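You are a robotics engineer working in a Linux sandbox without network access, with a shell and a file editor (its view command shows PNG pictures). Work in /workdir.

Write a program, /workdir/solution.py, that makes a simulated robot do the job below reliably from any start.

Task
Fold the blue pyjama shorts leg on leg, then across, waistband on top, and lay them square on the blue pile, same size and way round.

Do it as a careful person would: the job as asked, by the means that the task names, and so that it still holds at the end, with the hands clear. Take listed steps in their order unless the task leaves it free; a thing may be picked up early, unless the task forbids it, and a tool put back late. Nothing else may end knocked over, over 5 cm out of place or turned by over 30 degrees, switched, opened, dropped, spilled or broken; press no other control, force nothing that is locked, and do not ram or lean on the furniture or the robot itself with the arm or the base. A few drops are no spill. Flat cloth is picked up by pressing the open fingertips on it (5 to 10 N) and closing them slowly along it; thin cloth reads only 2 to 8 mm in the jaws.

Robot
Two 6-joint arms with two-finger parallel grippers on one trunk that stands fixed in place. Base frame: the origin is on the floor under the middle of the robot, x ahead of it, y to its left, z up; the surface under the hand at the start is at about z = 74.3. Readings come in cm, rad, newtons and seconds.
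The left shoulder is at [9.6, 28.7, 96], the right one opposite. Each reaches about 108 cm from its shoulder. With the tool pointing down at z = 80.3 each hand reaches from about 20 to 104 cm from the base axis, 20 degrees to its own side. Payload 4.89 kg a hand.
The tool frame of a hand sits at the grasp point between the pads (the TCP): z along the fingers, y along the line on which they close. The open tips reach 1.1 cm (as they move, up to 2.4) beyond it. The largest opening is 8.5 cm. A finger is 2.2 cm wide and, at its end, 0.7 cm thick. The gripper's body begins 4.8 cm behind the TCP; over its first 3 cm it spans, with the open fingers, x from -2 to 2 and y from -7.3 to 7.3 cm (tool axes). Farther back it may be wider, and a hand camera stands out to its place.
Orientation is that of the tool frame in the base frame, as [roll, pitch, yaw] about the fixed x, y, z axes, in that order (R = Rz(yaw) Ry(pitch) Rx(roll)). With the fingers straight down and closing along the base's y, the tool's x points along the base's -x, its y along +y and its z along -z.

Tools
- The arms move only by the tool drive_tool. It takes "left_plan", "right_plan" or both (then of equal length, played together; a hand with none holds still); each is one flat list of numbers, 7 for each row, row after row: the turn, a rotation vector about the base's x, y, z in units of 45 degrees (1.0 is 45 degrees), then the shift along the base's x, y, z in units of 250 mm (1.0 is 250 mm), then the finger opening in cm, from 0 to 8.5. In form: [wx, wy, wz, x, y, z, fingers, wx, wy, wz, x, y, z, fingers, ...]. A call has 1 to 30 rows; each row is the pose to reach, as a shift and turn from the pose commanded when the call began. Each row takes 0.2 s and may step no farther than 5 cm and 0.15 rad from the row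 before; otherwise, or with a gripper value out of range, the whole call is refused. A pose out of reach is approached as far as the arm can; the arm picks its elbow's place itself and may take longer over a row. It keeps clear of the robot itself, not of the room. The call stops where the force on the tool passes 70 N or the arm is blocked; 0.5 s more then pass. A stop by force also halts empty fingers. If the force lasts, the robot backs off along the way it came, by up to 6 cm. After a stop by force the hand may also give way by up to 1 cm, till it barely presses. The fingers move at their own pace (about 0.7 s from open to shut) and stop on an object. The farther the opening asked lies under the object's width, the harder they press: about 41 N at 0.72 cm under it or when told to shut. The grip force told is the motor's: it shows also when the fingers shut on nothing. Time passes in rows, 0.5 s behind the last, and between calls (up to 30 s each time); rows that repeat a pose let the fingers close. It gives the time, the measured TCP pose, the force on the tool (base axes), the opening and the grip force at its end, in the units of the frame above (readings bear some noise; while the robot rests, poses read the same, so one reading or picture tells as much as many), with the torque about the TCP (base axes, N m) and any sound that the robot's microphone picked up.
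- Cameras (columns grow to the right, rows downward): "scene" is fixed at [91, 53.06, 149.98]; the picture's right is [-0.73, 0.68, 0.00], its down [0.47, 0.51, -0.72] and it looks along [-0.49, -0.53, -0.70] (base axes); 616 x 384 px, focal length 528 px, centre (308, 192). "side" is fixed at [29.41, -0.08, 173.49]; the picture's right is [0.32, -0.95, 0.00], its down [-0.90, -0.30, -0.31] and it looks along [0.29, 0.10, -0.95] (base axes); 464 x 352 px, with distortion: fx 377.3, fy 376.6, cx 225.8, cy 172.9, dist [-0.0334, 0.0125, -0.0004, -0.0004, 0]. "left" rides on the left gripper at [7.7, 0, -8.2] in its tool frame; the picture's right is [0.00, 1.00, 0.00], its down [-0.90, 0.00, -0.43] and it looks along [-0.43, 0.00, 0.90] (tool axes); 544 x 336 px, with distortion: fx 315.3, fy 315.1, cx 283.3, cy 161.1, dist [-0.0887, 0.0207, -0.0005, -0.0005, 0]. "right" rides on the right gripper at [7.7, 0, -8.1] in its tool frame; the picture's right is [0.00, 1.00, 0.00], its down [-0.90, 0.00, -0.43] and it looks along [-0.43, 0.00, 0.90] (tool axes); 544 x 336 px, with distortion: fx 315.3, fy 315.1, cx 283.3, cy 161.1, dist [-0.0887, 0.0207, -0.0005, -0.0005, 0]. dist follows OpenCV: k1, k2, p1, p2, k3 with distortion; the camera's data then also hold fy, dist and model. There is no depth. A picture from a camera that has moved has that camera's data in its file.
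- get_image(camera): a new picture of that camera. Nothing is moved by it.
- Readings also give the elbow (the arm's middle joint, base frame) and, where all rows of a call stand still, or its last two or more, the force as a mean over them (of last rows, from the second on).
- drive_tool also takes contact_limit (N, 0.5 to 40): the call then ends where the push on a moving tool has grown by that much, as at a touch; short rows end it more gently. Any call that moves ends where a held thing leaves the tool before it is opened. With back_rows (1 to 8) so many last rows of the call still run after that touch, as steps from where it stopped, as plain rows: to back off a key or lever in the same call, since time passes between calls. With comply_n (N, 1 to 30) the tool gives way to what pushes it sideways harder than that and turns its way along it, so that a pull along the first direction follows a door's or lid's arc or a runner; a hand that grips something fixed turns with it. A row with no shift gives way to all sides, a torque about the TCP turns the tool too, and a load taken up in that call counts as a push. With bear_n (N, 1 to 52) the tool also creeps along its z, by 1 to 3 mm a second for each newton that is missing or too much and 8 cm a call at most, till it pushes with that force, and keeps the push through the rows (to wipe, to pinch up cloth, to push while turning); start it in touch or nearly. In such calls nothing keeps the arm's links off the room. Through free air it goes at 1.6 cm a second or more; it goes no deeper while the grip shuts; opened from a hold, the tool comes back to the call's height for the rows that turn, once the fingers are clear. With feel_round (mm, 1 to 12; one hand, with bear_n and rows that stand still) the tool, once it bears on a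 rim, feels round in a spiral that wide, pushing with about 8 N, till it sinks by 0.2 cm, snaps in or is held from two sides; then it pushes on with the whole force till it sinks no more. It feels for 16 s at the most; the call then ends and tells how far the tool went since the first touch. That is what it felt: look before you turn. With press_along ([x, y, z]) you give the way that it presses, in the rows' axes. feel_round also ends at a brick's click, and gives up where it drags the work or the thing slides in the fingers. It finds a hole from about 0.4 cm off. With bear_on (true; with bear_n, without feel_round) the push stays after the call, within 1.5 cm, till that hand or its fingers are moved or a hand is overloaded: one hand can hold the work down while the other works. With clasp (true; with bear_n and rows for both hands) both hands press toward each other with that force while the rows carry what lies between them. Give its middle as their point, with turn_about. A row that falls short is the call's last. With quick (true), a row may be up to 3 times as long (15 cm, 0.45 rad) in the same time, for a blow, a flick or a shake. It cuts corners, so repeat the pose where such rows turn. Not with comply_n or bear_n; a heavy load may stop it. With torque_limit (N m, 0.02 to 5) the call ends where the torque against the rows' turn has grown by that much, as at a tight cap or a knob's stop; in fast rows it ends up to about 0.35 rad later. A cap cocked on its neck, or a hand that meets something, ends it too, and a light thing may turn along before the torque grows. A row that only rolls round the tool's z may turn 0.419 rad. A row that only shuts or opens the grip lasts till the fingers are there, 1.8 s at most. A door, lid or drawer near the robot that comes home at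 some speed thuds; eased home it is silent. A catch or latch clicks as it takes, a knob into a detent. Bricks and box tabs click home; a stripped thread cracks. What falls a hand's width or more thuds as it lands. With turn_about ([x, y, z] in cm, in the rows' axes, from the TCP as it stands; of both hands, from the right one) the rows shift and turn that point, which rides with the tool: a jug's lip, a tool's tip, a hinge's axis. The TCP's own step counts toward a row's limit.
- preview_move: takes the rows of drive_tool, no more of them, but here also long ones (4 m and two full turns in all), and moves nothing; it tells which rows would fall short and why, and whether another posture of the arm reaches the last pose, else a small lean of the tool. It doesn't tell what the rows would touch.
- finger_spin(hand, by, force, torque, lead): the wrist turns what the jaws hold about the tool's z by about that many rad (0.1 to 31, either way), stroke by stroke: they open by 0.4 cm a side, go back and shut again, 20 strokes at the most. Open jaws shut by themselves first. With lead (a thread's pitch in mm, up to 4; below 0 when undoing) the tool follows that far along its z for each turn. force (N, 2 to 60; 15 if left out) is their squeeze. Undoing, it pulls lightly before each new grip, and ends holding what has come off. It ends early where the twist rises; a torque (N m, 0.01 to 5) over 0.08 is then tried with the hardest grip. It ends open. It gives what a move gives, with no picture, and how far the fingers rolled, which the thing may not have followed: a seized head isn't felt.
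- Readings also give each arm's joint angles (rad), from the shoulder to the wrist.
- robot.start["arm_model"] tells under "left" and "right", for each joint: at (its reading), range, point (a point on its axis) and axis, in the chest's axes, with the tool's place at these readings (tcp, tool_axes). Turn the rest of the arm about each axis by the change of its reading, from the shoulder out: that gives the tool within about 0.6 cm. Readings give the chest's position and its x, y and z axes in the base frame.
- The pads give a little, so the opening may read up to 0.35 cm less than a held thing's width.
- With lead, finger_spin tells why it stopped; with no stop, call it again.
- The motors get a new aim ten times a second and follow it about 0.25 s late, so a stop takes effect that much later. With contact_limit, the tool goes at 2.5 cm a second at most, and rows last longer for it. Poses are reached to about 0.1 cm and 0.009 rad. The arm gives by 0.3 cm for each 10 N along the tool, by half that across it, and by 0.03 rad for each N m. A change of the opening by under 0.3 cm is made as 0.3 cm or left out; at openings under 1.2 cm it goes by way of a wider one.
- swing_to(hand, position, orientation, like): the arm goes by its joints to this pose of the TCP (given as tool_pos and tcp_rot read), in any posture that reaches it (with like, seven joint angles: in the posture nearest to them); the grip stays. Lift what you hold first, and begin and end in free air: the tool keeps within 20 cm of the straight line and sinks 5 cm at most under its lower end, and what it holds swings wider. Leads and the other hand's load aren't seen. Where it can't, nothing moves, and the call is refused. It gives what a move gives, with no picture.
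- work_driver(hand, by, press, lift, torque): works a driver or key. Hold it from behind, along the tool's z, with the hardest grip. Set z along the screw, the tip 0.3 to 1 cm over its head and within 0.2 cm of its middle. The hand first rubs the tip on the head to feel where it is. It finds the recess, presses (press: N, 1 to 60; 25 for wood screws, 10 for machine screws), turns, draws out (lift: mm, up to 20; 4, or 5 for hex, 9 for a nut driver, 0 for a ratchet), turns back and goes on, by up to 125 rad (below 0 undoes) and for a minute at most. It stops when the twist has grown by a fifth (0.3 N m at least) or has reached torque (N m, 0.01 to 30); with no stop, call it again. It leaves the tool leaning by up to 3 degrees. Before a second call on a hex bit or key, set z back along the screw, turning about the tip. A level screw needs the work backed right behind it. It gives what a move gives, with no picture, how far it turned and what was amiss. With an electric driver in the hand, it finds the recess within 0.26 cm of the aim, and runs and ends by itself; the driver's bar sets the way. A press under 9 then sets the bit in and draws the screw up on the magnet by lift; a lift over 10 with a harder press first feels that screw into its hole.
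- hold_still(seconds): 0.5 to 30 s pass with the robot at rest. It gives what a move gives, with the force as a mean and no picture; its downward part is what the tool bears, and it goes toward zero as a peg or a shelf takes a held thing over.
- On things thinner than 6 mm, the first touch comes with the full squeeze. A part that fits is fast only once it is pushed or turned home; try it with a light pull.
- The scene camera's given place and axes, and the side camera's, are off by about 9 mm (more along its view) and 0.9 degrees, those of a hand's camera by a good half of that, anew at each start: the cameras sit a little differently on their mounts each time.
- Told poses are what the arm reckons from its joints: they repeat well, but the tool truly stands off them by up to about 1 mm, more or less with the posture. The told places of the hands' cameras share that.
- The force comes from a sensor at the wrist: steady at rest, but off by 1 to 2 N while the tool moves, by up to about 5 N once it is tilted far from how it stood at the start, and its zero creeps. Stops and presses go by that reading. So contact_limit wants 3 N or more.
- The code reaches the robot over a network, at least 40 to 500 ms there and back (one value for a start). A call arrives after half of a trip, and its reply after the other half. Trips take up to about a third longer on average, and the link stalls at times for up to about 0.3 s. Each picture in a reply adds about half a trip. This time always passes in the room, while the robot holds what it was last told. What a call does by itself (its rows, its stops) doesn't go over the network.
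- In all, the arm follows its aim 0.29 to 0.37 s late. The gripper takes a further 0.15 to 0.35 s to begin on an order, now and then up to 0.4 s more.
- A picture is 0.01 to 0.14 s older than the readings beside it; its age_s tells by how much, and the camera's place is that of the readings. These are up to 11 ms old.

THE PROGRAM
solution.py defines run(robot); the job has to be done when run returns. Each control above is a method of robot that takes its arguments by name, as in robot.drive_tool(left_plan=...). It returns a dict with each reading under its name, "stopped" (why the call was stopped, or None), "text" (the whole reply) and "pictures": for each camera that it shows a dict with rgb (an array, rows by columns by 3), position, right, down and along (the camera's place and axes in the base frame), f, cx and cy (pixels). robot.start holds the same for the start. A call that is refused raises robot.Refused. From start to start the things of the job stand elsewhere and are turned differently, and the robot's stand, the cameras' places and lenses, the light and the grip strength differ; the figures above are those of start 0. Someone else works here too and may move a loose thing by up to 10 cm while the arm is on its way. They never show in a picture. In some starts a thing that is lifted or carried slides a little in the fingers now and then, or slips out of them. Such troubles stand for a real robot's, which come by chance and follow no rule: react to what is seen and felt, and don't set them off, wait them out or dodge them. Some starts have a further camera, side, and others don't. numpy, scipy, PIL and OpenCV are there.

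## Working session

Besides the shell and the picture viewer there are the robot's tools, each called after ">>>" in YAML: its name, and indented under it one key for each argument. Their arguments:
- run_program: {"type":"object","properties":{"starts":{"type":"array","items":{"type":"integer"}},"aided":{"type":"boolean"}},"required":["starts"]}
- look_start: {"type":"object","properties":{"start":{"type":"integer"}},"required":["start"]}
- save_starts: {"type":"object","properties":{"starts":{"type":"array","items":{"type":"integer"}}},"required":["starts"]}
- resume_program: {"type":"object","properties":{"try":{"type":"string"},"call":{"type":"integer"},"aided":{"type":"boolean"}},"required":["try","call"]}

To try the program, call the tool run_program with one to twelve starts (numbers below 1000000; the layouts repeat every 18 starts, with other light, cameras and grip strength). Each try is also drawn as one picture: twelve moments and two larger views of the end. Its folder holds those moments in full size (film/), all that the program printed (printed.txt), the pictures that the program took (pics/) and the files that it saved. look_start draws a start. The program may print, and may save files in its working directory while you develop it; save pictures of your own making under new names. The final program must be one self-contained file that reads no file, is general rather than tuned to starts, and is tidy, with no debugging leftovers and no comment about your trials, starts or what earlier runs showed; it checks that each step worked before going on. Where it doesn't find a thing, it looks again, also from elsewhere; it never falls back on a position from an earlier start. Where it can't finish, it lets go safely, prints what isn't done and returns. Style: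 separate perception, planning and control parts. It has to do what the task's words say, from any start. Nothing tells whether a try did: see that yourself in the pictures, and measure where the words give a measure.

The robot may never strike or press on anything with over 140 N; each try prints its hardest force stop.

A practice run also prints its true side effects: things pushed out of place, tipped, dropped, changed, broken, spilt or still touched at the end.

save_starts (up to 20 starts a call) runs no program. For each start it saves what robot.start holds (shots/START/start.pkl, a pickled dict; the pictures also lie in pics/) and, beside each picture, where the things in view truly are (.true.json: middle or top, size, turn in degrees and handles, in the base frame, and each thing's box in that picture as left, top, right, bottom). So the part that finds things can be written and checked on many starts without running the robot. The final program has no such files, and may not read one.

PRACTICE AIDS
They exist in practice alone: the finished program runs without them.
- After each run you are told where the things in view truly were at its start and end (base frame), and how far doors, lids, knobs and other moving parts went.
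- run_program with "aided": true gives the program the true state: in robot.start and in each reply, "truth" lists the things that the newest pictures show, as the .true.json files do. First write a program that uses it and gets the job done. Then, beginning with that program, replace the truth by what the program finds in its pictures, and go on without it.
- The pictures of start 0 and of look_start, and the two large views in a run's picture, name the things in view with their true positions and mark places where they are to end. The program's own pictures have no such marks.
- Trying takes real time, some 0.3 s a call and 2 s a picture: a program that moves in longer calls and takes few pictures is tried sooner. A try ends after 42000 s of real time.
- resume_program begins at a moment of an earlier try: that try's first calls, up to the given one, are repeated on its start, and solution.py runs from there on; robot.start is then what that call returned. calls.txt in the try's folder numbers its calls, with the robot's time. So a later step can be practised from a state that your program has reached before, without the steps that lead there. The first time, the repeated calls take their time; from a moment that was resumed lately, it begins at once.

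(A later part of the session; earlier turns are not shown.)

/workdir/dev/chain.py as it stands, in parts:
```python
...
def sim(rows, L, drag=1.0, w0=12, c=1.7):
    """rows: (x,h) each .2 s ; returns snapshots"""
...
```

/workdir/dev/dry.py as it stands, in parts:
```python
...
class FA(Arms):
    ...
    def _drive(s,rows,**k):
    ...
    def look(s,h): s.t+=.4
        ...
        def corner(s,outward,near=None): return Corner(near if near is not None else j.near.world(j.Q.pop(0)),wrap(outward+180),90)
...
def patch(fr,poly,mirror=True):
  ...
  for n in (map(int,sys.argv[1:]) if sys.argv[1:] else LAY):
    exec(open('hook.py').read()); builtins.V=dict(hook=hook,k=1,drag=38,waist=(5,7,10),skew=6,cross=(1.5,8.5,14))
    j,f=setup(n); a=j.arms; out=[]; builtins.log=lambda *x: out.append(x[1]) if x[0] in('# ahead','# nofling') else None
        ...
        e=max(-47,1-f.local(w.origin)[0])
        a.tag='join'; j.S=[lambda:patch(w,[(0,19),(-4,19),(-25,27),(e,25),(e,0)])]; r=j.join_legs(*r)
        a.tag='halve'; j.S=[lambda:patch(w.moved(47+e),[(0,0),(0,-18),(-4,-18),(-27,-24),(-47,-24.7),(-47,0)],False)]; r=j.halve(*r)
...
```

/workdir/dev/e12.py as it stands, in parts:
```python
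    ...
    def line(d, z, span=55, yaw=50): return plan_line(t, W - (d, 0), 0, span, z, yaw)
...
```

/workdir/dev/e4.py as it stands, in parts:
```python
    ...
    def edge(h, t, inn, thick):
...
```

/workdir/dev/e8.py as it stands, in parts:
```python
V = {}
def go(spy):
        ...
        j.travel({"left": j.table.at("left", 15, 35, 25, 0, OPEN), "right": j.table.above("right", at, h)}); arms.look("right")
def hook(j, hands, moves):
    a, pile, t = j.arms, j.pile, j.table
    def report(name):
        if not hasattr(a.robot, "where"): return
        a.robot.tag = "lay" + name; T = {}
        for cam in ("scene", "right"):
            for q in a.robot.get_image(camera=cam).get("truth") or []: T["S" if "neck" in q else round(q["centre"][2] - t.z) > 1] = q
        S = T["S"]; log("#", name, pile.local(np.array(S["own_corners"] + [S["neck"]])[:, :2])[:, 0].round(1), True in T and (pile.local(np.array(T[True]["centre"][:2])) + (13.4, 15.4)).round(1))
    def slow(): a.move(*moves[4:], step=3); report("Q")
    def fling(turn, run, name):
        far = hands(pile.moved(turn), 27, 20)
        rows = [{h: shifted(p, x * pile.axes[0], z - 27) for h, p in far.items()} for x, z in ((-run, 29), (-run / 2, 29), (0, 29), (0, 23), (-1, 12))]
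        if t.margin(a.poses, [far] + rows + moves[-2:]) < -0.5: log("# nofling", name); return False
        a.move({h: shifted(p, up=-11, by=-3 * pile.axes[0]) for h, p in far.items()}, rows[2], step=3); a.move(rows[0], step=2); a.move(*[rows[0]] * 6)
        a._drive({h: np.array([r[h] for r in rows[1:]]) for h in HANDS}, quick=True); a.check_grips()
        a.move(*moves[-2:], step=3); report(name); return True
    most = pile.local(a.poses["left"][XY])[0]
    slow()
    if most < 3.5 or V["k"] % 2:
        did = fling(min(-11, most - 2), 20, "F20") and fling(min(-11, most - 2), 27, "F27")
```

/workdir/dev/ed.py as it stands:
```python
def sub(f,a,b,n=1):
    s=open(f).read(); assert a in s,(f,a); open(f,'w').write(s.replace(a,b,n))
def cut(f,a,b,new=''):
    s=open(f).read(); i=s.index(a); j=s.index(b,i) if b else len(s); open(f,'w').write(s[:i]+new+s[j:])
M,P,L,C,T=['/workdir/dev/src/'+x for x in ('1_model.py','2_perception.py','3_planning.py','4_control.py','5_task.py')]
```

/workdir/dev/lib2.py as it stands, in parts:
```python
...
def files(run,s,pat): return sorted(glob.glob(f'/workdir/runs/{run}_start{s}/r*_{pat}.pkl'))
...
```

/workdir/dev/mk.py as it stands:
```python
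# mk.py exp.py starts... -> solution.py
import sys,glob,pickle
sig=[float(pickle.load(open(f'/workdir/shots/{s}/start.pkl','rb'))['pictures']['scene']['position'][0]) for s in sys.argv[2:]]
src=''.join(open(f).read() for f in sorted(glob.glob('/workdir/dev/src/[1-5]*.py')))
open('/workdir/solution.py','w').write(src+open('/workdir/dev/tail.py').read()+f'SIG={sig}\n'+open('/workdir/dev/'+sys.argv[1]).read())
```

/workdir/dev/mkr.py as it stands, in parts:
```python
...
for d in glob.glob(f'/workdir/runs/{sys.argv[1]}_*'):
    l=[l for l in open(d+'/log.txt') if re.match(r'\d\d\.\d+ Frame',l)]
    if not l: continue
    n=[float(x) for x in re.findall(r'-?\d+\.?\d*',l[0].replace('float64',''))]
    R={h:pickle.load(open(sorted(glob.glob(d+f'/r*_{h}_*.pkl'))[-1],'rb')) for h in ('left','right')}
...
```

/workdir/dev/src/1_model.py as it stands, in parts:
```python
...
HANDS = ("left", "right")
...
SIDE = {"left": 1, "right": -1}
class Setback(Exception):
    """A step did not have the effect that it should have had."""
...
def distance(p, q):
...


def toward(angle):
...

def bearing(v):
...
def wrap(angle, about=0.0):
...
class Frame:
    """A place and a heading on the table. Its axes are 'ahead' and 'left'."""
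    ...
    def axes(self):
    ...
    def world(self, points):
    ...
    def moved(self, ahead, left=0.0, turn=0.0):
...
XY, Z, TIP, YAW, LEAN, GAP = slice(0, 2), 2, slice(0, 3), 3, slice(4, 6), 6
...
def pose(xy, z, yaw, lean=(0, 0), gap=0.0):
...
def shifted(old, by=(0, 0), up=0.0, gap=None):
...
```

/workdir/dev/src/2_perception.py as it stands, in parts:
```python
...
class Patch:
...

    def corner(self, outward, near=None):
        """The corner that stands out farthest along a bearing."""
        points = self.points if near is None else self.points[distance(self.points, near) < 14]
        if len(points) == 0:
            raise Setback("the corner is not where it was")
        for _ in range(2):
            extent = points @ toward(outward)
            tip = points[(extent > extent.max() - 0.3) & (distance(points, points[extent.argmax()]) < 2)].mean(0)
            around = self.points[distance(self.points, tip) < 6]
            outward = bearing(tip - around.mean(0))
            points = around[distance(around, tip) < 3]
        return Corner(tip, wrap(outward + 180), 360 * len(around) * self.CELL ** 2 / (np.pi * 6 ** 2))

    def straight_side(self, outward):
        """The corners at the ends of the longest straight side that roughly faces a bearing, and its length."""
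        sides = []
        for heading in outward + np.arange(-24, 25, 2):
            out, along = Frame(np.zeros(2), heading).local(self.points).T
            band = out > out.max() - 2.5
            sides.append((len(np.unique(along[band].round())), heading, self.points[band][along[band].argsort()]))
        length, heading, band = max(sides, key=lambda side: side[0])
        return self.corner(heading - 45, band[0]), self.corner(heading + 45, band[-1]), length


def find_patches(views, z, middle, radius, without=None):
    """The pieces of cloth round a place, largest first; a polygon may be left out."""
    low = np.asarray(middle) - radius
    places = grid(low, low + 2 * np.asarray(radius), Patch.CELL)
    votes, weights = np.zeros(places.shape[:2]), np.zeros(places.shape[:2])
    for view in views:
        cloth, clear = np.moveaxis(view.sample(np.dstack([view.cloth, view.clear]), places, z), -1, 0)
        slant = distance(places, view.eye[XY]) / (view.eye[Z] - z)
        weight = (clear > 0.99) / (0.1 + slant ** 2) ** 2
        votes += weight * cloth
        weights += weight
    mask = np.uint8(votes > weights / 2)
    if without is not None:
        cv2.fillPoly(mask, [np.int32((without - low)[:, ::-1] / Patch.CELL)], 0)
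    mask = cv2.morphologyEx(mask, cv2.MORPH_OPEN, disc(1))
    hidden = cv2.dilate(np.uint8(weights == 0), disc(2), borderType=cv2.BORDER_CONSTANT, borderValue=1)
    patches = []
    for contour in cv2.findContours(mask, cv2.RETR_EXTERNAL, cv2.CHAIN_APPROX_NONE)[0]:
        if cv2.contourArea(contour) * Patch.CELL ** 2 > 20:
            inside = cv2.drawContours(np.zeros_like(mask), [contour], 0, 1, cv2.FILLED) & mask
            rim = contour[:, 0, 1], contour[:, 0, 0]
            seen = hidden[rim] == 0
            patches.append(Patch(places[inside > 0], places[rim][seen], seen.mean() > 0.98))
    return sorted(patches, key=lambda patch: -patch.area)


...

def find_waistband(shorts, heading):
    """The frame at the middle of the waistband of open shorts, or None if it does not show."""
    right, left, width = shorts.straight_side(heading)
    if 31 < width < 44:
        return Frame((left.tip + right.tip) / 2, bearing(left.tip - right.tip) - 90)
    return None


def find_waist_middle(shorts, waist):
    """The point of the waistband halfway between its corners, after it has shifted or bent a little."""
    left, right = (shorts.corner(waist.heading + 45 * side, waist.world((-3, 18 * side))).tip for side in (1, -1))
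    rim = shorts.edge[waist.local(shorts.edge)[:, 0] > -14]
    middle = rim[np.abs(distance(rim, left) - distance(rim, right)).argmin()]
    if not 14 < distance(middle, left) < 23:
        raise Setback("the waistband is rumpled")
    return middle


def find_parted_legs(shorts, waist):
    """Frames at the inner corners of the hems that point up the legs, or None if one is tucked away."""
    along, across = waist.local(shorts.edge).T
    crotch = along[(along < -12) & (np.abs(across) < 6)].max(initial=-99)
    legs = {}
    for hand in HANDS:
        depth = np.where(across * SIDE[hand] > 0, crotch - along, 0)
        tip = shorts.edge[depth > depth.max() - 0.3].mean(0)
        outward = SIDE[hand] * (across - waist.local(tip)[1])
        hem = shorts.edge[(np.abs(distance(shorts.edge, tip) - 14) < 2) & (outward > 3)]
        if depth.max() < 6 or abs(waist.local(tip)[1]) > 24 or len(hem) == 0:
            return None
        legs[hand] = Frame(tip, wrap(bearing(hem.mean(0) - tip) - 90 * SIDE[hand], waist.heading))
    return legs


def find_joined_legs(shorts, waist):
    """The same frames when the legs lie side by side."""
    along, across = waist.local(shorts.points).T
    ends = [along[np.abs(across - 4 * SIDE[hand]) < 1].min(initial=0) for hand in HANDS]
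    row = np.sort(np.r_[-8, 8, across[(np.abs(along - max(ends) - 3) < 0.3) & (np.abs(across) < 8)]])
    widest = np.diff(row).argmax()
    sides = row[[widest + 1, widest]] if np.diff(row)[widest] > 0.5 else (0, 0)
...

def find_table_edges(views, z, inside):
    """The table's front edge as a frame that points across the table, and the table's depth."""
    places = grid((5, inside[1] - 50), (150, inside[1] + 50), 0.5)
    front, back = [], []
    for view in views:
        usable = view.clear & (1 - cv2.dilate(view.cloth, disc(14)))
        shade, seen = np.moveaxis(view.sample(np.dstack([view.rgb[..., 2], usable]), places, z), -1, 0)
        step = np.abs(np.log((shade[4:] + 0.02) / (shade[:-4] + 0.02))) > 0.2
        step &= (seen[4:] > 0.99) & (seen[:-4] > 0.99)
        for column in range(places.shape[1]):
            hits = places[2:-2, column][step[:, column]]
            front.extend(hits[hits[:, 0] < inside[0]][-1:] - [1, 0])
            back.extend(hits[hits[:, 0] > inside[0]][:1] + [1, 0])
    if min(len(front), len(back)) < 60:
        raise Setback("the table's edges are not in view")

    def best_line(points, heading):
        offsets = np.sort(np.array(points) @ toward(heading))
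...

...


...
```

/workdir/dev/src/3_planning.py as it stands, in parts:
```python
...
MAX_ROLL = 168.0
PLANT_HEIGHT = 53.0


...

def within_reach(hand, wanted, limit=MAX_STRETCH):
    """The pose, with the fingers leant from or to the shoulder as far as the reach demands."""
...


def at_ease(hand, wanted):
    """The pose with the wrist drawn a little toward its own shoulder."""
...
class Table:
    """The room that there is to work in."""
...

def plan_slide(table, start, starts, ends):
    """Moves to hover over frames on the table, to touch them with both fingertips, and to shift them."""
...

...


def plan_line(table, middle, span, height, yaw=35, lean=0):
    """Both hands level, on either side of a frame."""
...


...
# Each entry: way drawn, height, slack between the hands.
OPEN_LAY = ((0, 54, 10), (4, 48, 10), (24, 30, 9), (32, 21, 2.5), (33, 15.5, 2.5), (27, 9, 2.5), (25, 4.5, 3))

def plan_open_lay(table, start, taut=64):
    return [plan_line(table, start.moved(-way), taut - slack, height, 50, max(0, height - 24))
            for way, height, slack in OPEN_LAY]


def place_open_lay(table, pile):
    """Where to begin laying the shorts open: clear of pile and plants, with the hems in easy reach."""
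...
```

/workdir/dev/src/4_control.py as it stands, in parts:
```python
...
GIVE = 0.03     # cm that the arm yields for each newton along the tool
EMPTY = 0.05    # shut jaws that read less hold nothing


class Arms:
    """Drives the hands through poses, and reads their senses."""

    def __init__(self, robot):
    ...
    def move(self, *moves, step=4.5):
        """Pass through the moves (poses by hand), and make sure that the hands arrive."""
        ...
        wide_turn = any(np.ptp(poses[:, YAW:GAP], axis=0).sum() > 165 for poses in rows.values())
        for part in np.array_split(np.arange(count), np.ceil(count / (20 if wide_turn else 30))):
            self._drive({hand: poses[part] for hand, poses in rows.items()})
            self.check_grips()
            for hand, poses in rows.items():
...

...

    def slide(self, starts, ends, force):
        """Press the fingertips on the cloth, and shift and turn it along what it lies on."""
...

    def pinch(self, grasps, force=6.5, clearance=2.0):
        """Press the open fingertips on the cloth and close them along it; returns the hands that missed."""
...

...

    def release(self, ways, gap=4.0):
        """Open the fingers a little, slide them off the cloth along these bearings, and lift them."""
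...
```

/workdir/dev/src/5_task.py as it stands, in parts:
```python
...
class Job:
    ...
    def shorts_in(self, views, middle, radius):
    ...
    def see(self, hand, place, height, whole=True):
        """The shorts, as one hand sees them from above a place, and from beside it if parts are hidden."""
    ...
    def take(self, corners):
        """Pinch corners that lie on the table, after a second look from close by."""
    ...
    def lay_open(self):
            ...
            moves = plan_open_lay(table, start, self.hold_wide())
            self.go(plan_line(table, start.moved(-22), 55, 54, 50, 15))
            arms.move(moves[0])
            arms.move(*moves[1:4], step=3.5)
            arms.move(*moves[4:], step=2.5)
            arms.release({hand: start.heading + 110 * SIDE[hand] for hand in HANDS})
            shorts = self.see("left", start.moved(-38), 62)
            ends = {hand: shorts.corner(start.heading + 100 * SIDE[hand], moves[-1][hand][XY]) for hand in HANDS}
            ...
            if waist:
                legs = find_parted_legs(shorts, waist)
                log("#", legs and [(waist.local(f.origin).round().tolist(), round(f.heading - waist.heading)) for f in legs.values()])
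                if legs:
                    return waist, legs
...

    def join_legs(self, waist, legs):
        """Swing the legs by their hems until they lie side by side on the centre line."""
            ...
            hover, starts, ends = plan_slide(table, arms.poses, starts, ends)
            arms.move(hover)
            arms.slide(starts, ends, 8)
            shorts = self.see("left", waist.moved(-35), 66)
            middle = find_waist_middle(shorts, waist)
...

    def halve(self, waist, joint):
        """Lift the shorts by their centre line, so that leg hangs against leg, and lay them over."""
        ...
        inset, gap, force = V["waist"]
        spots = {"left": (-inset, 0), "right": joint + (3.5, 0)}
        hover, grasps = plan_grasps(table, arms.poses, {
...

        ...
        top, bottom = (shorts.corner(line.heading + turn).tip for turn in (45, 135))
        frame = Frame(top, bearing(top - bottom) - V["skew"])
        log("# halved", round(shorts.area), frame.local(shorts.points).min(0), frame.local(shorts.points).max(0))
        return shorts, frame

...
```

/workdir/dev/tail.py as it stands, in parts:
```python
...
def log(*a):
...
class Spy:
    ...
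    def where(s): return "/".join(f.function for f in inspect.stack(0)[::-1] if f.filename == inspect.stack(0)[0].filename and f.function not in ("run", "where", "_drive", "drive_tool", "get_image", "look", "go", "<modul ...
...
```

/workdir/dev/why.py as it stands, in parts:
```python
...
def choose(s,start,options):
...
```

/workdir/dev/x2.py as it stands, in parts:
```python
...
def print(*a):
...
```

View /workdir/dev/m1.jpg

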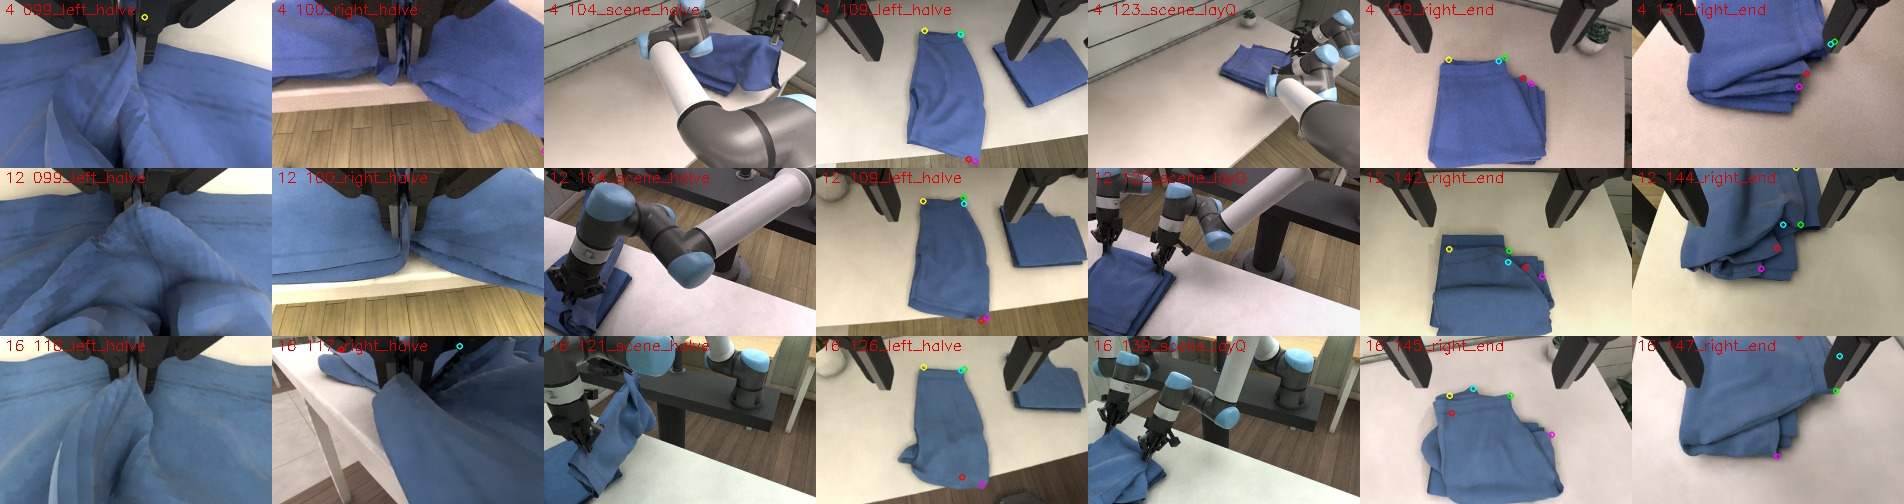

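View /workdir/dev/m.jpg

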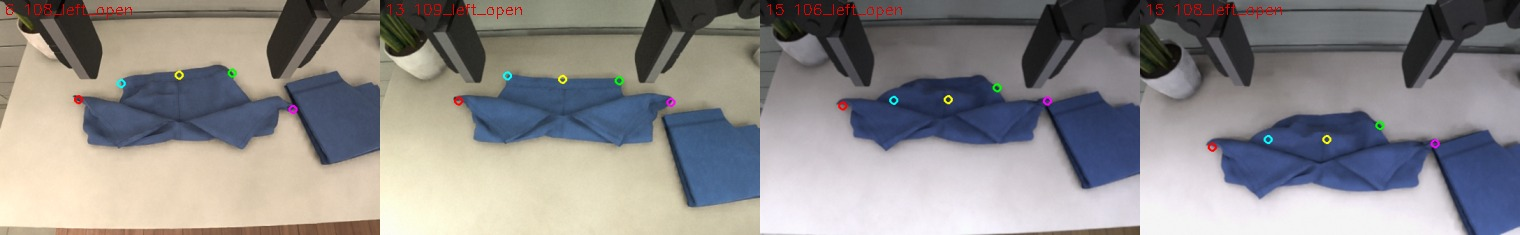

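```bash
cd /workdir/dev; grep -E '^(7[4-9]|8[0-2]|9[7-9]|10[0-6]) ' ../runs/029_start13/log.txt | cut -c1-190; ls ../runs/029_start13/film; python - <<'E'
import cv2,glob,numpy as np
ims=[cv2.resize(cv2.imread(f),(400,250)) for s in (13,15,6) for f in sorted(glob.glob(f'/workdir/runs/029_start{s}/film/*'))[6:11]]
cv2.imwrite('/workdir/dev/m.jpg',np.vstack([np.hstack(ims[i:i+5]) for i in (0,5,10)]))
E
```

```text
74 t=115 open:lay_open/hold_wide/take/pinch n=1 | l [35.8  32.07 75.91] F[1.2 0.6 6.1] w0.66 g6.4 
75 t=118 open:lay_open/hold_wide/move n=11 | l [ 35.92  41.36 123.64] F[ 0.1 -0.1 -0.5] w0.31 g53.5 | r [ 35.64  -6.59 123.82] F[ 0.3 -0.2 -1. ] w0.2 g53.3 
76 t=122 open:lay_open/hold_wide/tighten/tighten/feel n=21 | l [ 36.08  49.48 123.61] F[ 0.9 -1.6 -0.5] w0.31 g54.0 | r [ 35.57 -14.61 123.76] F[-0.6  2.1 -2.1] w0.2 g53.7 STOP stopped in ro
77 t=123 open:lay_open/hold_wide/tighten/tighten/move n=1 | l [ 36.01  48.96 123.67] F[ 0.7 -1.7 -1. ] w0.31 g53.8 | r [ 35.65 -14.08 123.81] F[-0.4  1.6 -1.4] w0.2 g53.5 
78 t=125 open:lay_open/move n=8 | l [ 67.55  41.39 129.77] F[ 0.2 -0.9 -0.5] w0.31 g53.7 | r [ 65.11 -13.58 129.84] F[ 0.2  1.1 -1.7] w0.2 g54.0 
79 t=128 open:lay_open/move n=5 | l [ 88.89  39.82 129.58] F[-0.2 -0.5  0. ] w0.31 g53.7 | r [ 86.36 -13.81 129.42] F[-1.   0.7 -2.1] w0.2 g53.7 
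80 t=131 open:lay_open/move n=15 | l [58.29 44.86 96.84] F[ 0.7 -0.6  0.1] w0.31 g53.4 | r [ 55.62 -16.17  96.85] F[ 0.8  0.9 -0.9] w0.2 g54.1 
81 t=134 open:lay_open/move n=9 | l [65.29 44.31 80.45] F[0.4 0.4 0.8] w0.31 g54.1 | r [ 62.67 -16.17  80.4 ] F[-0.1 -0.1 -0.5] w0.2 g53.1 
82 t=135 open:lay_open/release/move n=1 | l [65.23 44.27 80.32] F[0.6 0.2 0.8] w4.06 g0.1 | r [ 62.65 -16.15  80.29] F[-0.4 -0.5 -0.8] w4.02 g0.1 
97 t=155 open:lay_open/take/pinch n=6 | l [66.56 43.89 75.85] F[1.  0.5 3.1] w1.56 g2.8 | r [ 62.66 -14.89  75.95] F[-0.4 -0.3  6. ] w1.56 g4.8 
98 t=157 open:lay_open/take/pinch n=1 | l [66.58 43.92 75.9 ] F[ 1.2 -1.5  5.5] w0.47 g35.0 | r [ 62.64 -14.9   76.02] F[-0.1  0.7  6.6] w0.66 g43.1 
99 t=160 open:lay_open/hold_wide/move n=13 | l [ 35.96  44.39 123.58] F[ 1.  -0.8 -0.1] w0.43 g35.1 | r [ 35.56  -9.68 123.57] F[ 0.   0.8 -1.7] w0.59 g40.3 
100 t=163 open:lay_open/hold_wide/tighten/tighten/feel n=14 | l [ 36.07  47.64 123.57] F[ 0.4 -2.4 -0.4] w0.43 g34.9 | r [ 35.57 -12.86 123.52] F[ 0.7  3.1 -1.1] w0.59 g40.4 STOP stopped in 
101 t=164 open:lay_open/hold_wide/tighten/tighten/move n=1 | l [ 36.04  47.18 123.62] F[ 0.5 -1.7 -0.8] w0.43 g34.6 | r [ 35.55 -12.43 123.5 ] F[ 0.   1.9 -1.6] w0.59 g40.2 
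102 t=166 open:lay_open/move n=8 | l [ 67.52  41.42 129.81] F[ 0.8 -0.3 -0.8] w0.43 g35.4 | r [ 65.14 -13.53 129.83] F[-1.5  1.  -1.4] w0.59 g39.4 
103 t=169 open:lay_open/move n=5 | l [ 88.83  38.05 129.49] F[ 0.4 -0.4  0.2] w0.43 g34.1 | r [ 86.32 -12.14 129.51] F[-0.6  0.3 -3.5] w0.59 g39.2 
104 t=173 open:lay_open/move n=14 | l [58.24 43.11 96.9 ] F[ 0.9 -0.9  0. ] w0.43 g33.8 | r [ 55.78 -14.32  96.79] F[-0.7  1.1 -0.6] w0.59 g39.5 
105 t=176 open:lay_open/move n=9 | l [65.21 42.59 80.43] F[1.  0.6 1. ] w0.43 g33.5 | r [ 62.72 -14.47  80.32] F[ 0.3 -1.1  0.1] w0.59 g38.8 
106 t=178 open:lay_open/release/move n=1 | l [65.18 42.58 80.28] F[0.7 0.9 1. ] w4.06 g0.1 | r [ 62.72 -14.48  80.2 ] F[ 0.3 -0.5  0.3] w4.02 g0.1 
00_0s.png
01_16s.png
02_27s.png
03_45s.png
04_60s.png
05_82s.png
06_93s.png
07_115s.png
08_131s.png
09_157s.png
10_176s.png
11_203s.png
```

View /workdir/dev/m.jpg

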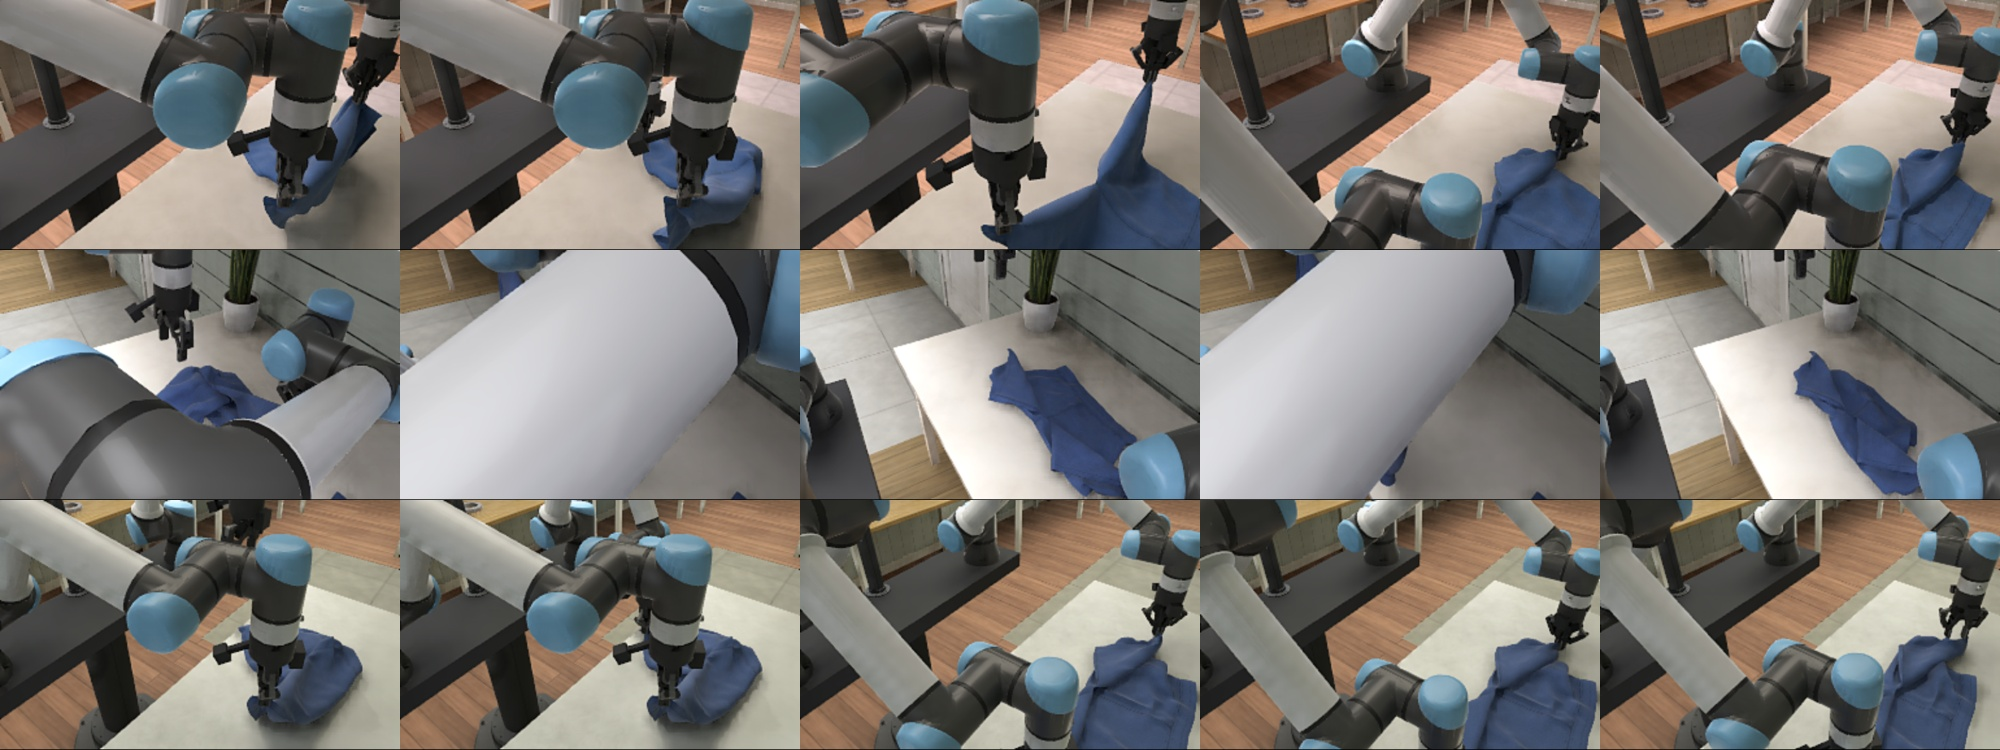

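```bash
cd /workdir/dev; cat > x.py <<'E'
import os; os.environ['OMP_NUM_THREADS']='1'
from chain import *
from itertools import product
from multiprocessing import Pool
def seg(pts,step,ease):
    r=[np.array(pts[0],float)]
    for q in pts[1:]: r+=list(np.linspace(r[-1],q,int(np.ceil(np.linalg.norm(r[-1]-q)/step))+1)[1:])
    r=np.array(r)
    if ease: r=np.lib.stride_tricks.sliding_window_view(np.pad(r,((ease-1,ease-1),(0,0)),'edge'),ease,0).mean(-1)
    return list(r[1:])
OLD=[(0,54),(-4,48),(-24,30),(-34,20)]; NEW=[(0,52),(-1,48),(-17,40.5),(-25,30),(-34,20)]
def ev(a):
    P,e,L,pause=a; r=[np.array((-53,54.))]+seg([(-53,54),(-22,54)],4.5,e); r+=[r[-1]]*pause; r+=seg([(-22,54),P[0]],4.5,e); r+=[r[-1]]*pause; r+=seg(P,3.5,e)
    p=sim(r,L,.5)[-1]; return f'{p[-1,0]:.0f}'+('' if p[-1,0]>p[-3,0] else '!')
with Pool(2) as p:
    for n,P,e in (('old',OLD,0),('old',OLD,5),('new',NEW,0),('new',NEW,5)): print(n,e,*p.map(ev,[(P,e,L,k) for L in (43,45,47) for k in (3,4,5,6)]))
E
time python x.py
```

```text
old 0 -15! -10 -13! -10! -9 -13! -8 -12! -4 -7 -8 -8
old 5 -11 -11 -11 -11 -9 -8 -9 -9 -7 -6 -6 -6
new 0 -13 -12! -14 -12 -10 -11! -7 -10 -5 -4 -4 -4
new 5 -12 -12 -12 -12 -7 -7 -8 -8 -5 -4 -3 -4
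real	0m47.183s
user	1m27.398s
sys	0m0.127s
```

```bash
cd /workdir/dev; cp -r src src_029; python - <<'E'
from ed import *
cut(P,'    def straight_side(self, outward):','def find_patches','')
s=open(P).read().replace("(np.pi * 6 ** 2))\n\ndef find_patches","(np.pi * 6 ** 2))\n\n\ndef find_patches"); open(P,'w').write(s)
cut(P,'def find_waistband(','def find_table_edges','''def find_waistband(shorts, heading):
    """The frame at the top of the open shorts' line of symmetry, or None if no waistband lies there."""
    frame, outline = Frame(shorts.middle, heading), cKDTree(shorts.edge)
    along = frame.local(shorts.edge)[:, 0]
    rim = shorts.edge[along > along.max() - 12][::3]

    def misfit(axis):
        return np.minimum(outline.query(axis.world(axis.local(rim) * (1, -1)))[0], 1.5).mean()

    axis = min((frame.moved(along.max(), left, turn)
                for left, turn in product(np.arange(-6, 6, 0.25), np.arange(-15, 16, 1.5))), key=misfit)
    along, across = axis.local(shorts.points).T
    top = along[np.abs(across) < 3].max()
    upper, lower = (np.ptp(across[along > top - depth]) for depth in (3.5, 8))
    log("waist", misfit(axis), upper, lower)
    return axis.moved(top) if misfit(axis) < 0.9 and upper > 21 and 33 < lower < 48 else None


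def find_inner_hems(shorts, waist):
    """The inner corners of the parted legs' hems, or None unless both stand out below the crotch."""
    along, across = waist.local(shorts.points).T
    crotch = along[np.abs(across) < 2].min()
    corners = {}
    for hand in HANDS:
        side = SIDE[hand] * across
        depth = np.where((side > 4) & (side < 24), crotch - along - 0.3 * (side - 15), 0)
        corners[hand] = shorts.corner(waist.heading + 180, shorts.points[depth.argmax()], within=3)
        log("inner", depth.max(), waist.local(corners[hand].tip), wrap(corners[hand].inward - waist.heading), corners[hand].angle)
        if waist.local(corners[hand].tip)[0] > crotch - 2.5 or corners[hand].angle > 155:
            return None
    return corners


def find_joined_hems(shorts, joint):
    """Where those corners lie once they have been put down on either side of a frame."""
    local = joint.local(shorts.points)
    tips = {}
    for hand in HANDS:
        near = local[(SIDE[hand] * local[:, 1] > 0) & (np.abs(local).max(1) < 8)]
        if len(near) == 0:
            raise Setback(f"the {hand} hem is not where it was put")
        tips[hand] = near[(near @ (1, 0.5 * SIDE[hand])).argmin()]
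    return tips


''')
sub(P,'def corner(self, outward, near=None):','def corner(self, outward, near=None, within=14):')
sub(P,'distance(self.points, near) < 14]','distance(self.points, near) < within]')
sub(L,'def within_reach(','''def eased(start, poses):
    """Rows averaged over about one swing of hanging cloth, so that they don't set it swinging."""
    padded = np.vstack([[start] * (SWING_ROWS - 1), poses, [poses[-1]] * (SWING_ROWS - 1)])
    return np.lib.stride_tricks.sliding_window_view(padded, SWING_ROWS, axis=0).mean(-1)


def within_reach(''')
sub(L,'PLANT_HEIGHT = 53.0','PLANT_HEIGHT = 53.0\nSWING_ROWS = 5')
cut(L,'def plan_slide(','def plan_line(','')
sub(L,'''OPEN_LAY = ((0, 54, 10), (4, 48, 10), (24, 30, 9), (32, 21, 2.5), (33, 15.5, 2.5), (27, 9, 2.5), (25, 4.5, 3))''',
'''OPEN_LAY = ((0, 52, 10), (1, 48, 10), (17, 40.5, 10), (25, 30, 9), (33, 21, 2.5), (34, 15.5, 2.5))''')
sub(L,'in OPEN_LAY]','in OPEN_LAY + V["tail"]]')
sub(L,'def place_open_lay(','''def plan_joining(table, start, joint):
    """Moves that bring the inner corners of the hems, one in each hand, together at a frame."""
    def hand_at(hand, ahead, apart, height, turn):
        yaw = joint.heading + 180 * round((start[hand][YAW] - joint.heading) / 180) + SIDE[hand] * turn
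        return within_reach(hand, pose(joint.world((ahead, SIDE[hand] * apart)), table.z + height, yaw,
                                       -SIDE[hand] * turn * joint.axes[1]))

    return [{hand: hand_at(hand, *stage) for hand in HANDS}
            for stage in ((8, 15, 11, 10), (1, 9, 8, 25), (0, 3, 1.8, 35))]


def place_open_lay(''')
cut(C,'    def slide(','    def pinch(','')
sub(C,'''        for part in np.array_split(np.arange(count), np.ceil(count / (20 if wide_turn else 30))):
            self._drive({hand: poses[part] for hand, poses in rows.items()})
''','''        carrying = count > 1 and self.holding & set(rows)
        for part in np.array_split(np.arange(count), np.ceil(count / (20 if wide_turn else 26))):
            self._drive({hand: eased(self.poses[hand], poses[part]) if carrying else poses[part]
                         for hand, poses in rows.items()})
''')
cut(C,'    def release(',None,'''    def release(self, ways, gap=4.0, slide=3.0):
        """Open the fingers a little, slide them off the cloth along these bearings, and lift them."""
        self.holding -= set(ways)
        self.move({hand: shifted(self.poses[hand], gap=gap) for hand in ways})
        here = self.poses
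        self.move(*({hand: within_reach(hand, shifted(here[hand], out * toward(way), up))
                     for hand, way in ways.items()}
                    for out, up in ((slide / 2, 0.3), (slide, 1), (slide + 1, 4), (slide + 3, 9))))
''')
sub(T,'''            self.go(plan_line(table, start.moved(-22), 55, 54, 50, 15))
            arms.move(moves[0])
            arms.move(*moves[1:4], step=3.5)
            arms.move(*moves[4:], step=2.5)
''','''            self.go(plan_line(table, start.moved(-22), 54, 53, 50, 15), moves[0])
            arms.move(*moves[1:5], step=3.5)
            arms.move(*moves[5:], step=2.5)
''')
sub(T,'self.see("left", start.moved(-38), 62)','self.see("left", start.moved(-29), 62)')
sub(T,'''                legs = find_parted_legs(shorts, waist)
                log("#", legs and [(waist.local(f.origin).round().tolist(), round(f.heading - waist.heading)) for f in legs.values()])
''','''                legs = find_inner_hems(shorts, waist)
                log("#", legs and [waist.local(f.tip).round().tolist() for f in legs.values()])
''')
cut(T,'    def join_legs(','    def halve(','''    def join_legs(self, waist, hems):
        """Lay the inner corners of the hems side by side on the centre line."""
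        table, arms = self.table, self.arms
        self.take(hems)
        joint = waist.moved(max(-47, 1.5 - table.front.local(waist.origin)[0]))
        self.go(*plan_joining(table, arms.poses, joint), step=3)
        arms.release({hand: joint.heading + 90 * SIDE[hand] for hand in HANDS}, gap=3, slide=0.5)
        shorts = self.see("left", joint.moved(10), 62)
        waist = find_waistband(shorts, waist.heading)
        left, right = find_joined_hems(shorts, joint).values()
        log("# joined", round(shorts.area), left, right)
        if not waist:
            raise Setback("the legs would not lie side by side")
        hem = joint.world((max(left[0], right[0]), (left[1] + right[1]) / 2))
        return Frame(waist.origin, bearing(waist.origin - hem)), distance(waist.origin, hem)

''')
sub(T,'def halve(self, waist, joint):','def halve(self, waist, length):')
sub(T,'''spots = {"left": (-inset, 0), "right": joint + (3.5, 0)}''','''spots = {"left": np.array([-inset, 0]), "right": np.array([3 - length, 0])}''')
sub(T,'''        arms.move(hover)
        if arms.pinch(grasps, force=force):''','''        arms.move(hover)
        arms.look("right")
        if arms.pinch(grasps, force=force):''')
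sub(T,'''        frame = Frame(top, bearing(top - bottom) - V["skew"])
        log("# halved", round(shorts.area),''','''        frame = min((Frame(top, bearing(top - bottom) - skew) for skew in np.arange(3, 9.1, 0.5)),
                    key=lambda frame: abs(np.ptp(frame.local(shorts.edge)[:, 1]) - 31))
        log("# halved", round(shorts.area), round(bearing(top - bottom) - frame.heading, 1),''')
s=open('e8.py').read(); s=s[:s.index('def hook')].replace('skew=5,','tail=[((28, 9, 2.5), (27, 4.5, 3)), ((28, 9, 2.5), (26, 5.5, 2.5), (32, 4.5, 4)), ((31, 9, 2.5), (31, 4.5, 3))][k % 3],')
sub('hook.py','''    if most < 3.5 or V["k"] % 2:
        did = fling(min(-11, most - 2), 20, "F20") and fling(min(-11, most - 2), 27, "F27")''','''    if most < 0:
        did = fling(most - 4, 14, "F14") and fling(most - 4, 20, "F20")''')
open('e8.py','w').write(s+open('hook.py').read())
sub('dry.py','k=1,drag=38,','k=1,drag=38,tail=((28, 9, 2.5), (26, 5.5, 2.5), (32, 4.5, 4)),')
sub('dry.py',"j.S=[lambda:patch(w,[(0,19),(-4,19),(-25,27)","j.S=[None,None,lambda:patch(w,[(0,19),(-4,19),(-25,27)")
E
cat > x.py <<'E'
from lib2 import *
import re,builtins
def job(run,s):
    l=[l for l in open(f'/workdir/runs/{run}_start{s}/log.txt') if re.match(r'\d\d\.\d+ Frame',l)]
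    n=[float(x) for x in re.findall(r'-?\d+\.?\d*',l[0].replace('float64',''))]; j=Job.__new__(Job)
    j.table=Table(n[0],Frame(np.array(n[1:3]),n[3]),n[4],np.zeros((0,2))); j.pile=Frame(np.array(n[8:10]),n[10]); return j
builtins.log=lambda *a: print(*[np.round(x,1) if not isinstance(x,str) else x for x in a],end=' ')
for s in [0,1,2,4,6,7,12,13,14,15,16,17]:
    j=job('029',s); vs=[v for v in map(load,files('029',s,'left_open')) if v.r['where']=='lay_open/see'][:2]
    for k,vs in enumerate((vs,list(map(load,files('029',s,'left_join')))[:1])):
        if not vs: continue
        T=[t for t in vs[0].r['truth'] if 'neck' in t][0]; sh=j.shorts_in(vs,T['centre'][:2],60); print(s,end=' ')
        w=find_waistband(sh,vs[0].r['poses']['left'][YAW])
        if w:
            print(w.local(np.array(T['neck'][:2])).round(1),end=' '); k or print(bool(find_inner_hems(sh,w)),end='')
        print()
E
python x.py; python why.py
```

```text
0 waist 0.2 36.9 41.6 [0.2 0.2] inner 6.0 [-31.5  15.6] -5.0 131.7 inner 5.6 [-31.7 -17.7] 6.6 116.5 True
0 waist 0.2 26.1 35.4 [0.2 0.1] 
1 waist 0.2 36.2 39.8 [ 0.2 -0.7] inner 7.2 [-32.1  14.8] -0.9 109.9 inner 7.7 [-33.  -16.3] -1.6 111.5 True
1 waist 0.5 26.9 34.5 [-0.  -0.7] 
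2 waist 0.2 37.5 41.7 [ 0.5 -0.2] inner 7.4 [-33.1  16.7] -8.7 110.6 inner 6.2 [-32.2 -17.9] 10.6 112.0 True
2 waist 0.2 31.1 35.9 [0.5 0.3] 
4 waist 0.2 37.7 41.6 [-0. -0.] inner 7.6 [-32.9  15.6] -4.6 116.6 inner 4.2 [-30.5 -19.1] 3.7 130.0 True
4 waist 0.3 24.4 35.7 [0.4 0.6] 
6 waist 0.3 35.6 38.1 [-1.8 -1.2] inner 3.2 [-26.2   4.3] 2.2 181.1 False
7 waist 0.2 36.7 40.7 [ 0.2 -0. ] inner 6.0 [-32.   15.7] -4.6 132.7 inner 5.1 [-31.9 -17.9] 5.4 117.6 True
7 waist 0.4 24.4 34.8 [0.5 0.3] 
12 waist 0.2 37.1 38.0 [-0.2 -0.3] inner 7.5 [-32.  17.] -1.2 108.0 inner 8.7 [-32.3 -13.9] -0.8 124.8 True
12 waist 0.3 35.4 36.6 [0.4 0.2] 
13 waist 0.3 36.3 40.8 [-1.5 -0.3] inner 4.4 [-30.4  16.2] -8.4 144.3 inner 4.6 [-31.6 -18.3] 6.2 123.2 True
14 waist 0.2 37.5 40.6 [ 0.1 -0.1] inner 6.9 [-29.7   8.4] 22.6 164.0 False
14 waist 0.2 27.6 36.3 [0.2 0. ] 
15 waist 0.2 37.5 41.1 [ 0.2 -0.1] inner 8.1 [-31.2  15.4] 4.9 112.9 inner 3.4 [-23.7  -8.5] -7.4 186.9 False
16 waist 0.2 37.2 40.7 [0.5 0.2] inner 8.2 [-32.4  14.6] -1.7 111.0 inner 5.5 [-30.5 -17.3] 2.9 112.2 True
16 waist 0.2 32.3 36.2 [0.7 0.4] 
17 waist 0.3 37.9 41.2 [ 0.3 -0. ] inner 8.9 [-32.5  13.7] 7.3 117.0 inner 3.9 [-28.9 -18.5] 4.3 119.8 True
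17 waist 0.2 29.1 36.0 [0.6 0.3] 
  MARGIN -0.4 open ['move', 'lay_open', '<module>'] 19
  MARGIN -2.1 halve ['move', 'release', 'halve'] 5
0 ok 164 [ 3. 37.] -14 0.4 (0, 2, 60) [ 4.   -5.39]
  MARGIN -1.3 halve ['move', 'release', 'halve'] 5
1 ok 167 [-0. 41.] 6 0.5 (0, 2, 60) [ 4.   -5.39]
   margin -0.8 apart [15. 16. 18. 16. 13. 11.  7.  2.] knuck knuck stretch 30.2 40.0 roll 43.0 76.0 low [np.float64(5.6), np.float64(3.8)]
      [ 31.09  12.14  75.8   34.    -9.62 -24.28   0.  ] [ 30.98   6.14  75.8  -36.     0.61  34.99   0.  ]
2 join the arms have no room for the next move [ 4.71 33.  ] -2 0.4 ['', '']
4 ok 164 [-9. 32.] -2 0.1 (0, 2, 60) [ 4.   -5.39]
  MARGIN -1.7 halve ['move', 'release', 'halve'] 5
6 ok 193 [ 1. 33.] -2 0.0 (0, 2, 20) [-5.   -5.39]
  MARGIN -2.5 halve ['move', 'release', 'halve'] 5
7 ok 162 [ 3.05 33.  ] -2 0.0 (0, 2, 20) [ 4.   -5.39]
  MARGIN -2.0 halve ['move', 'release', 'halve'] 5
12 ok 166 [-2. 37.] -10 0.1 (0, 2, 60) [ 2.   -5.39]
   margin -0.1 apart [15. 16. 18. 16. 14. 12.  7.  3.] knuck knuck stretch 31.4 46.1 roll 25.0 82.0 low [np.float64(5.0), np.float64(3.8)]
      [ 34.1   18.43  75.8   32.5   -9.19 -28.54   0.  ] [ 33.84  12.44  75.8  -37.5    1.53  34.97   0.  ]
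13 join the arms have no room for the next move [ 8.19 32.  ] -2 0.0 ['', '']
  MARGIN -0.4 open ['move', 'lay_open', '<module>'] 19
  MARGIN -2.6 halve ['move', 'release', 'halve'] 5
  MARGIN -4.8 cross ['move', 'release', 'fold_on_pile'] 5
  MARGIN -4.8 letgo ['move', 'let_go', '<module>'] 2
  MARGIN -1.2 letgo ['move', 'go', 'let_go'] 25
14 ok 165 [ 3.96 38.  ] -14 0.5 (0, 2, 0) [ 4.   -5.39]
  MARGIN -1.2 halve ['move', 'release', 'halve'] 5
  MARGIN -1.4 cross ['move', 'release', 'fold_on_pile'] 5
  MARGIN -1.0 letgo ['move', 'let_go', '<module>'] 2
15 ok 164 [ 3. 34.] -2 0.0 (0, 2, 0) [ 4.   -5.39]
  MARGIN -0.7 halve ['move', 'halve', '<module>'] 21
  MARGIN -2.2 halve ['move', 'release', 'halve'] 5
16 ok 164 [-11.  37.] -10 0.1 (0, -2, 60) [ 4.   -5.39]
  MARGIN -0.4 halve ['move', 'release', 'halve'] 5
17 ok 193 [-6. 34.] 2 0.1 (0, 2, 40) [-8.   -5.39]
```

```bash
cd /workdir/dev; python - <<'E'
from ed import *
cut(C,'    def release(',None,'''    def release(self, ways, gap=4.0, path=SLIDE_OFF):
        """Open the fingers a little, and draw them off the cloth along these bearings."""
        self.holding -= set(ways)
        self.move({hand: shifted(self.poses[hand], gap=gap) for hand in ways})
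        moves = [{hand: within_reach(hand, shifted(self.poses[hand], out * toward(way), up))
                  for hand, way in ways.items()} for out, up in path]
        self.move(*moves[:-1], {hand: at_ease(hand, p) for hand, p in moves[-1].items()})
''')
sub(C,'''hold nothing
''','''hold nothing

# Ways for open fingers to leave the cloth, as steps of (outward, upward).
SLIDE_OFF = ((1.5, 0.3), (3, 1), (3.5, 4), (3, 9))
LIFT_OFF = ((2.5, 4), (8, 9))
''')
sub(T,'gap=3, slide=0.5)','gap=3, path=LIFT_OFF)')
sub(P,'0.3 * (side - 15)','0.15 * (side - 15)')
sub(L,'def plan_joining(table, start, joint):','def plan_joining(table, start, joint, gap):')
sub(L,'(0, 3, 1.8, 35)','(0, gap / 2, 1.8, 35)')
sub(T,'self.go(*plan_joining(table, arms.poses, joint), step=3)','arms.move(*table.choose(arms.poses, (plan_joining(table, arms.poses, joint, gap) for gap in (6, 7, 8))), step=3)')
E
cat >> lib2.py <<'E'
import re,builtins
def job(run,s):
    l=[l for l in open(f'/workdir/runs/{run}_start{s}/log.txt') if re.match(r'\d\d\.\d+ Frame',l)]
    n=[float(x) for x in re.findall(r'-?\d+\.?\d*',l[0].replace('float64',''))]; j=Job.__new__(Job)
    j.table=Table(n[0],Frame(np.array(n[1:3]),n[3]),n[4],np.zeros((0,2))); j.pile=Frame(np.array(n[8:10]),n[10]); return j
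E
python x.py | grep -E 'False'; python why.py;  python mk.py e8.py 0 2 4 6 7 12 13 14 16 17 1 15
```

```text
  MARGIN -0.4 open ['move', 'lay_open', '<module>'] 19
0 ok 165 [ 3. 37.] -14 0.4 (0, 2, 60) [ 4.   -5.39]
1 ok 168 [-0. 41.] 6 0.5 (0, 2, 60) [ 4.   -5.39]
2 ok 165 [ 4.71 33.  ] -2 0.4 (0, 2, 0) [ 4.   -5.39]
4 ok 165 [-9. 32.] -2 0.1 (0, 2, 60) [ 4.   -5.39]
  MARGIN -0.6 halve ['move', 'release', 'halve'] 8
6 ok 195 [ 1. 33.] -2 0.0 (0, 2, 20) [-5.   -5.39]
  MARGIN -0.5 halve ['move', 'release', 'halve'] 8
7 ok 163 [ 3.05 33.  ] -2 0.0 (0, 2, 20) [ 4.   -5.39]
  MARGIN -1.0 halve ['move', 'release', 'halve'] 8
12 ok 167 [-2. 37.] -10 0.1 (0, 2, 60) [ 2.   -5.39]
  MARGIN -0.3 halve ['move', 'release', 'halve'] 9
13 ok 164 [ 8.19 32.  ] -2 0.0 (0, 2, 0) [ 4.   -5.39]
  MARGIN -0.4 open ['move', 'lay_open', '<module>'] 19
  MARGIN -1.0 halve ['move', 'release', 'halve'] 9
  MARGIN -3.1 cross ['move', 'release', 'fold_on_pile'] 8
14 ok 166 [ 3.96 38.  ] -14 0.5 (0, 2, 0) [ 4.   -5.39]
15 ok 166 [ 3. 34.] -2 0.0 (0, 2, 0) [ 4.   -5.39]
  MARGIN -0.7 halve ['move', 'halve', '<module>'] 21
  MARGIN -1.5 halve ['move', 'release', 'halve'] 8
16 ok 166 [-11.  37.] -10 0.1 (0, -2, 60) [ 4.   -5.39]
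17 ok 194 [-6. 34.] 2 0.1 (0, 2, 40) [-8.   -5.39]
```

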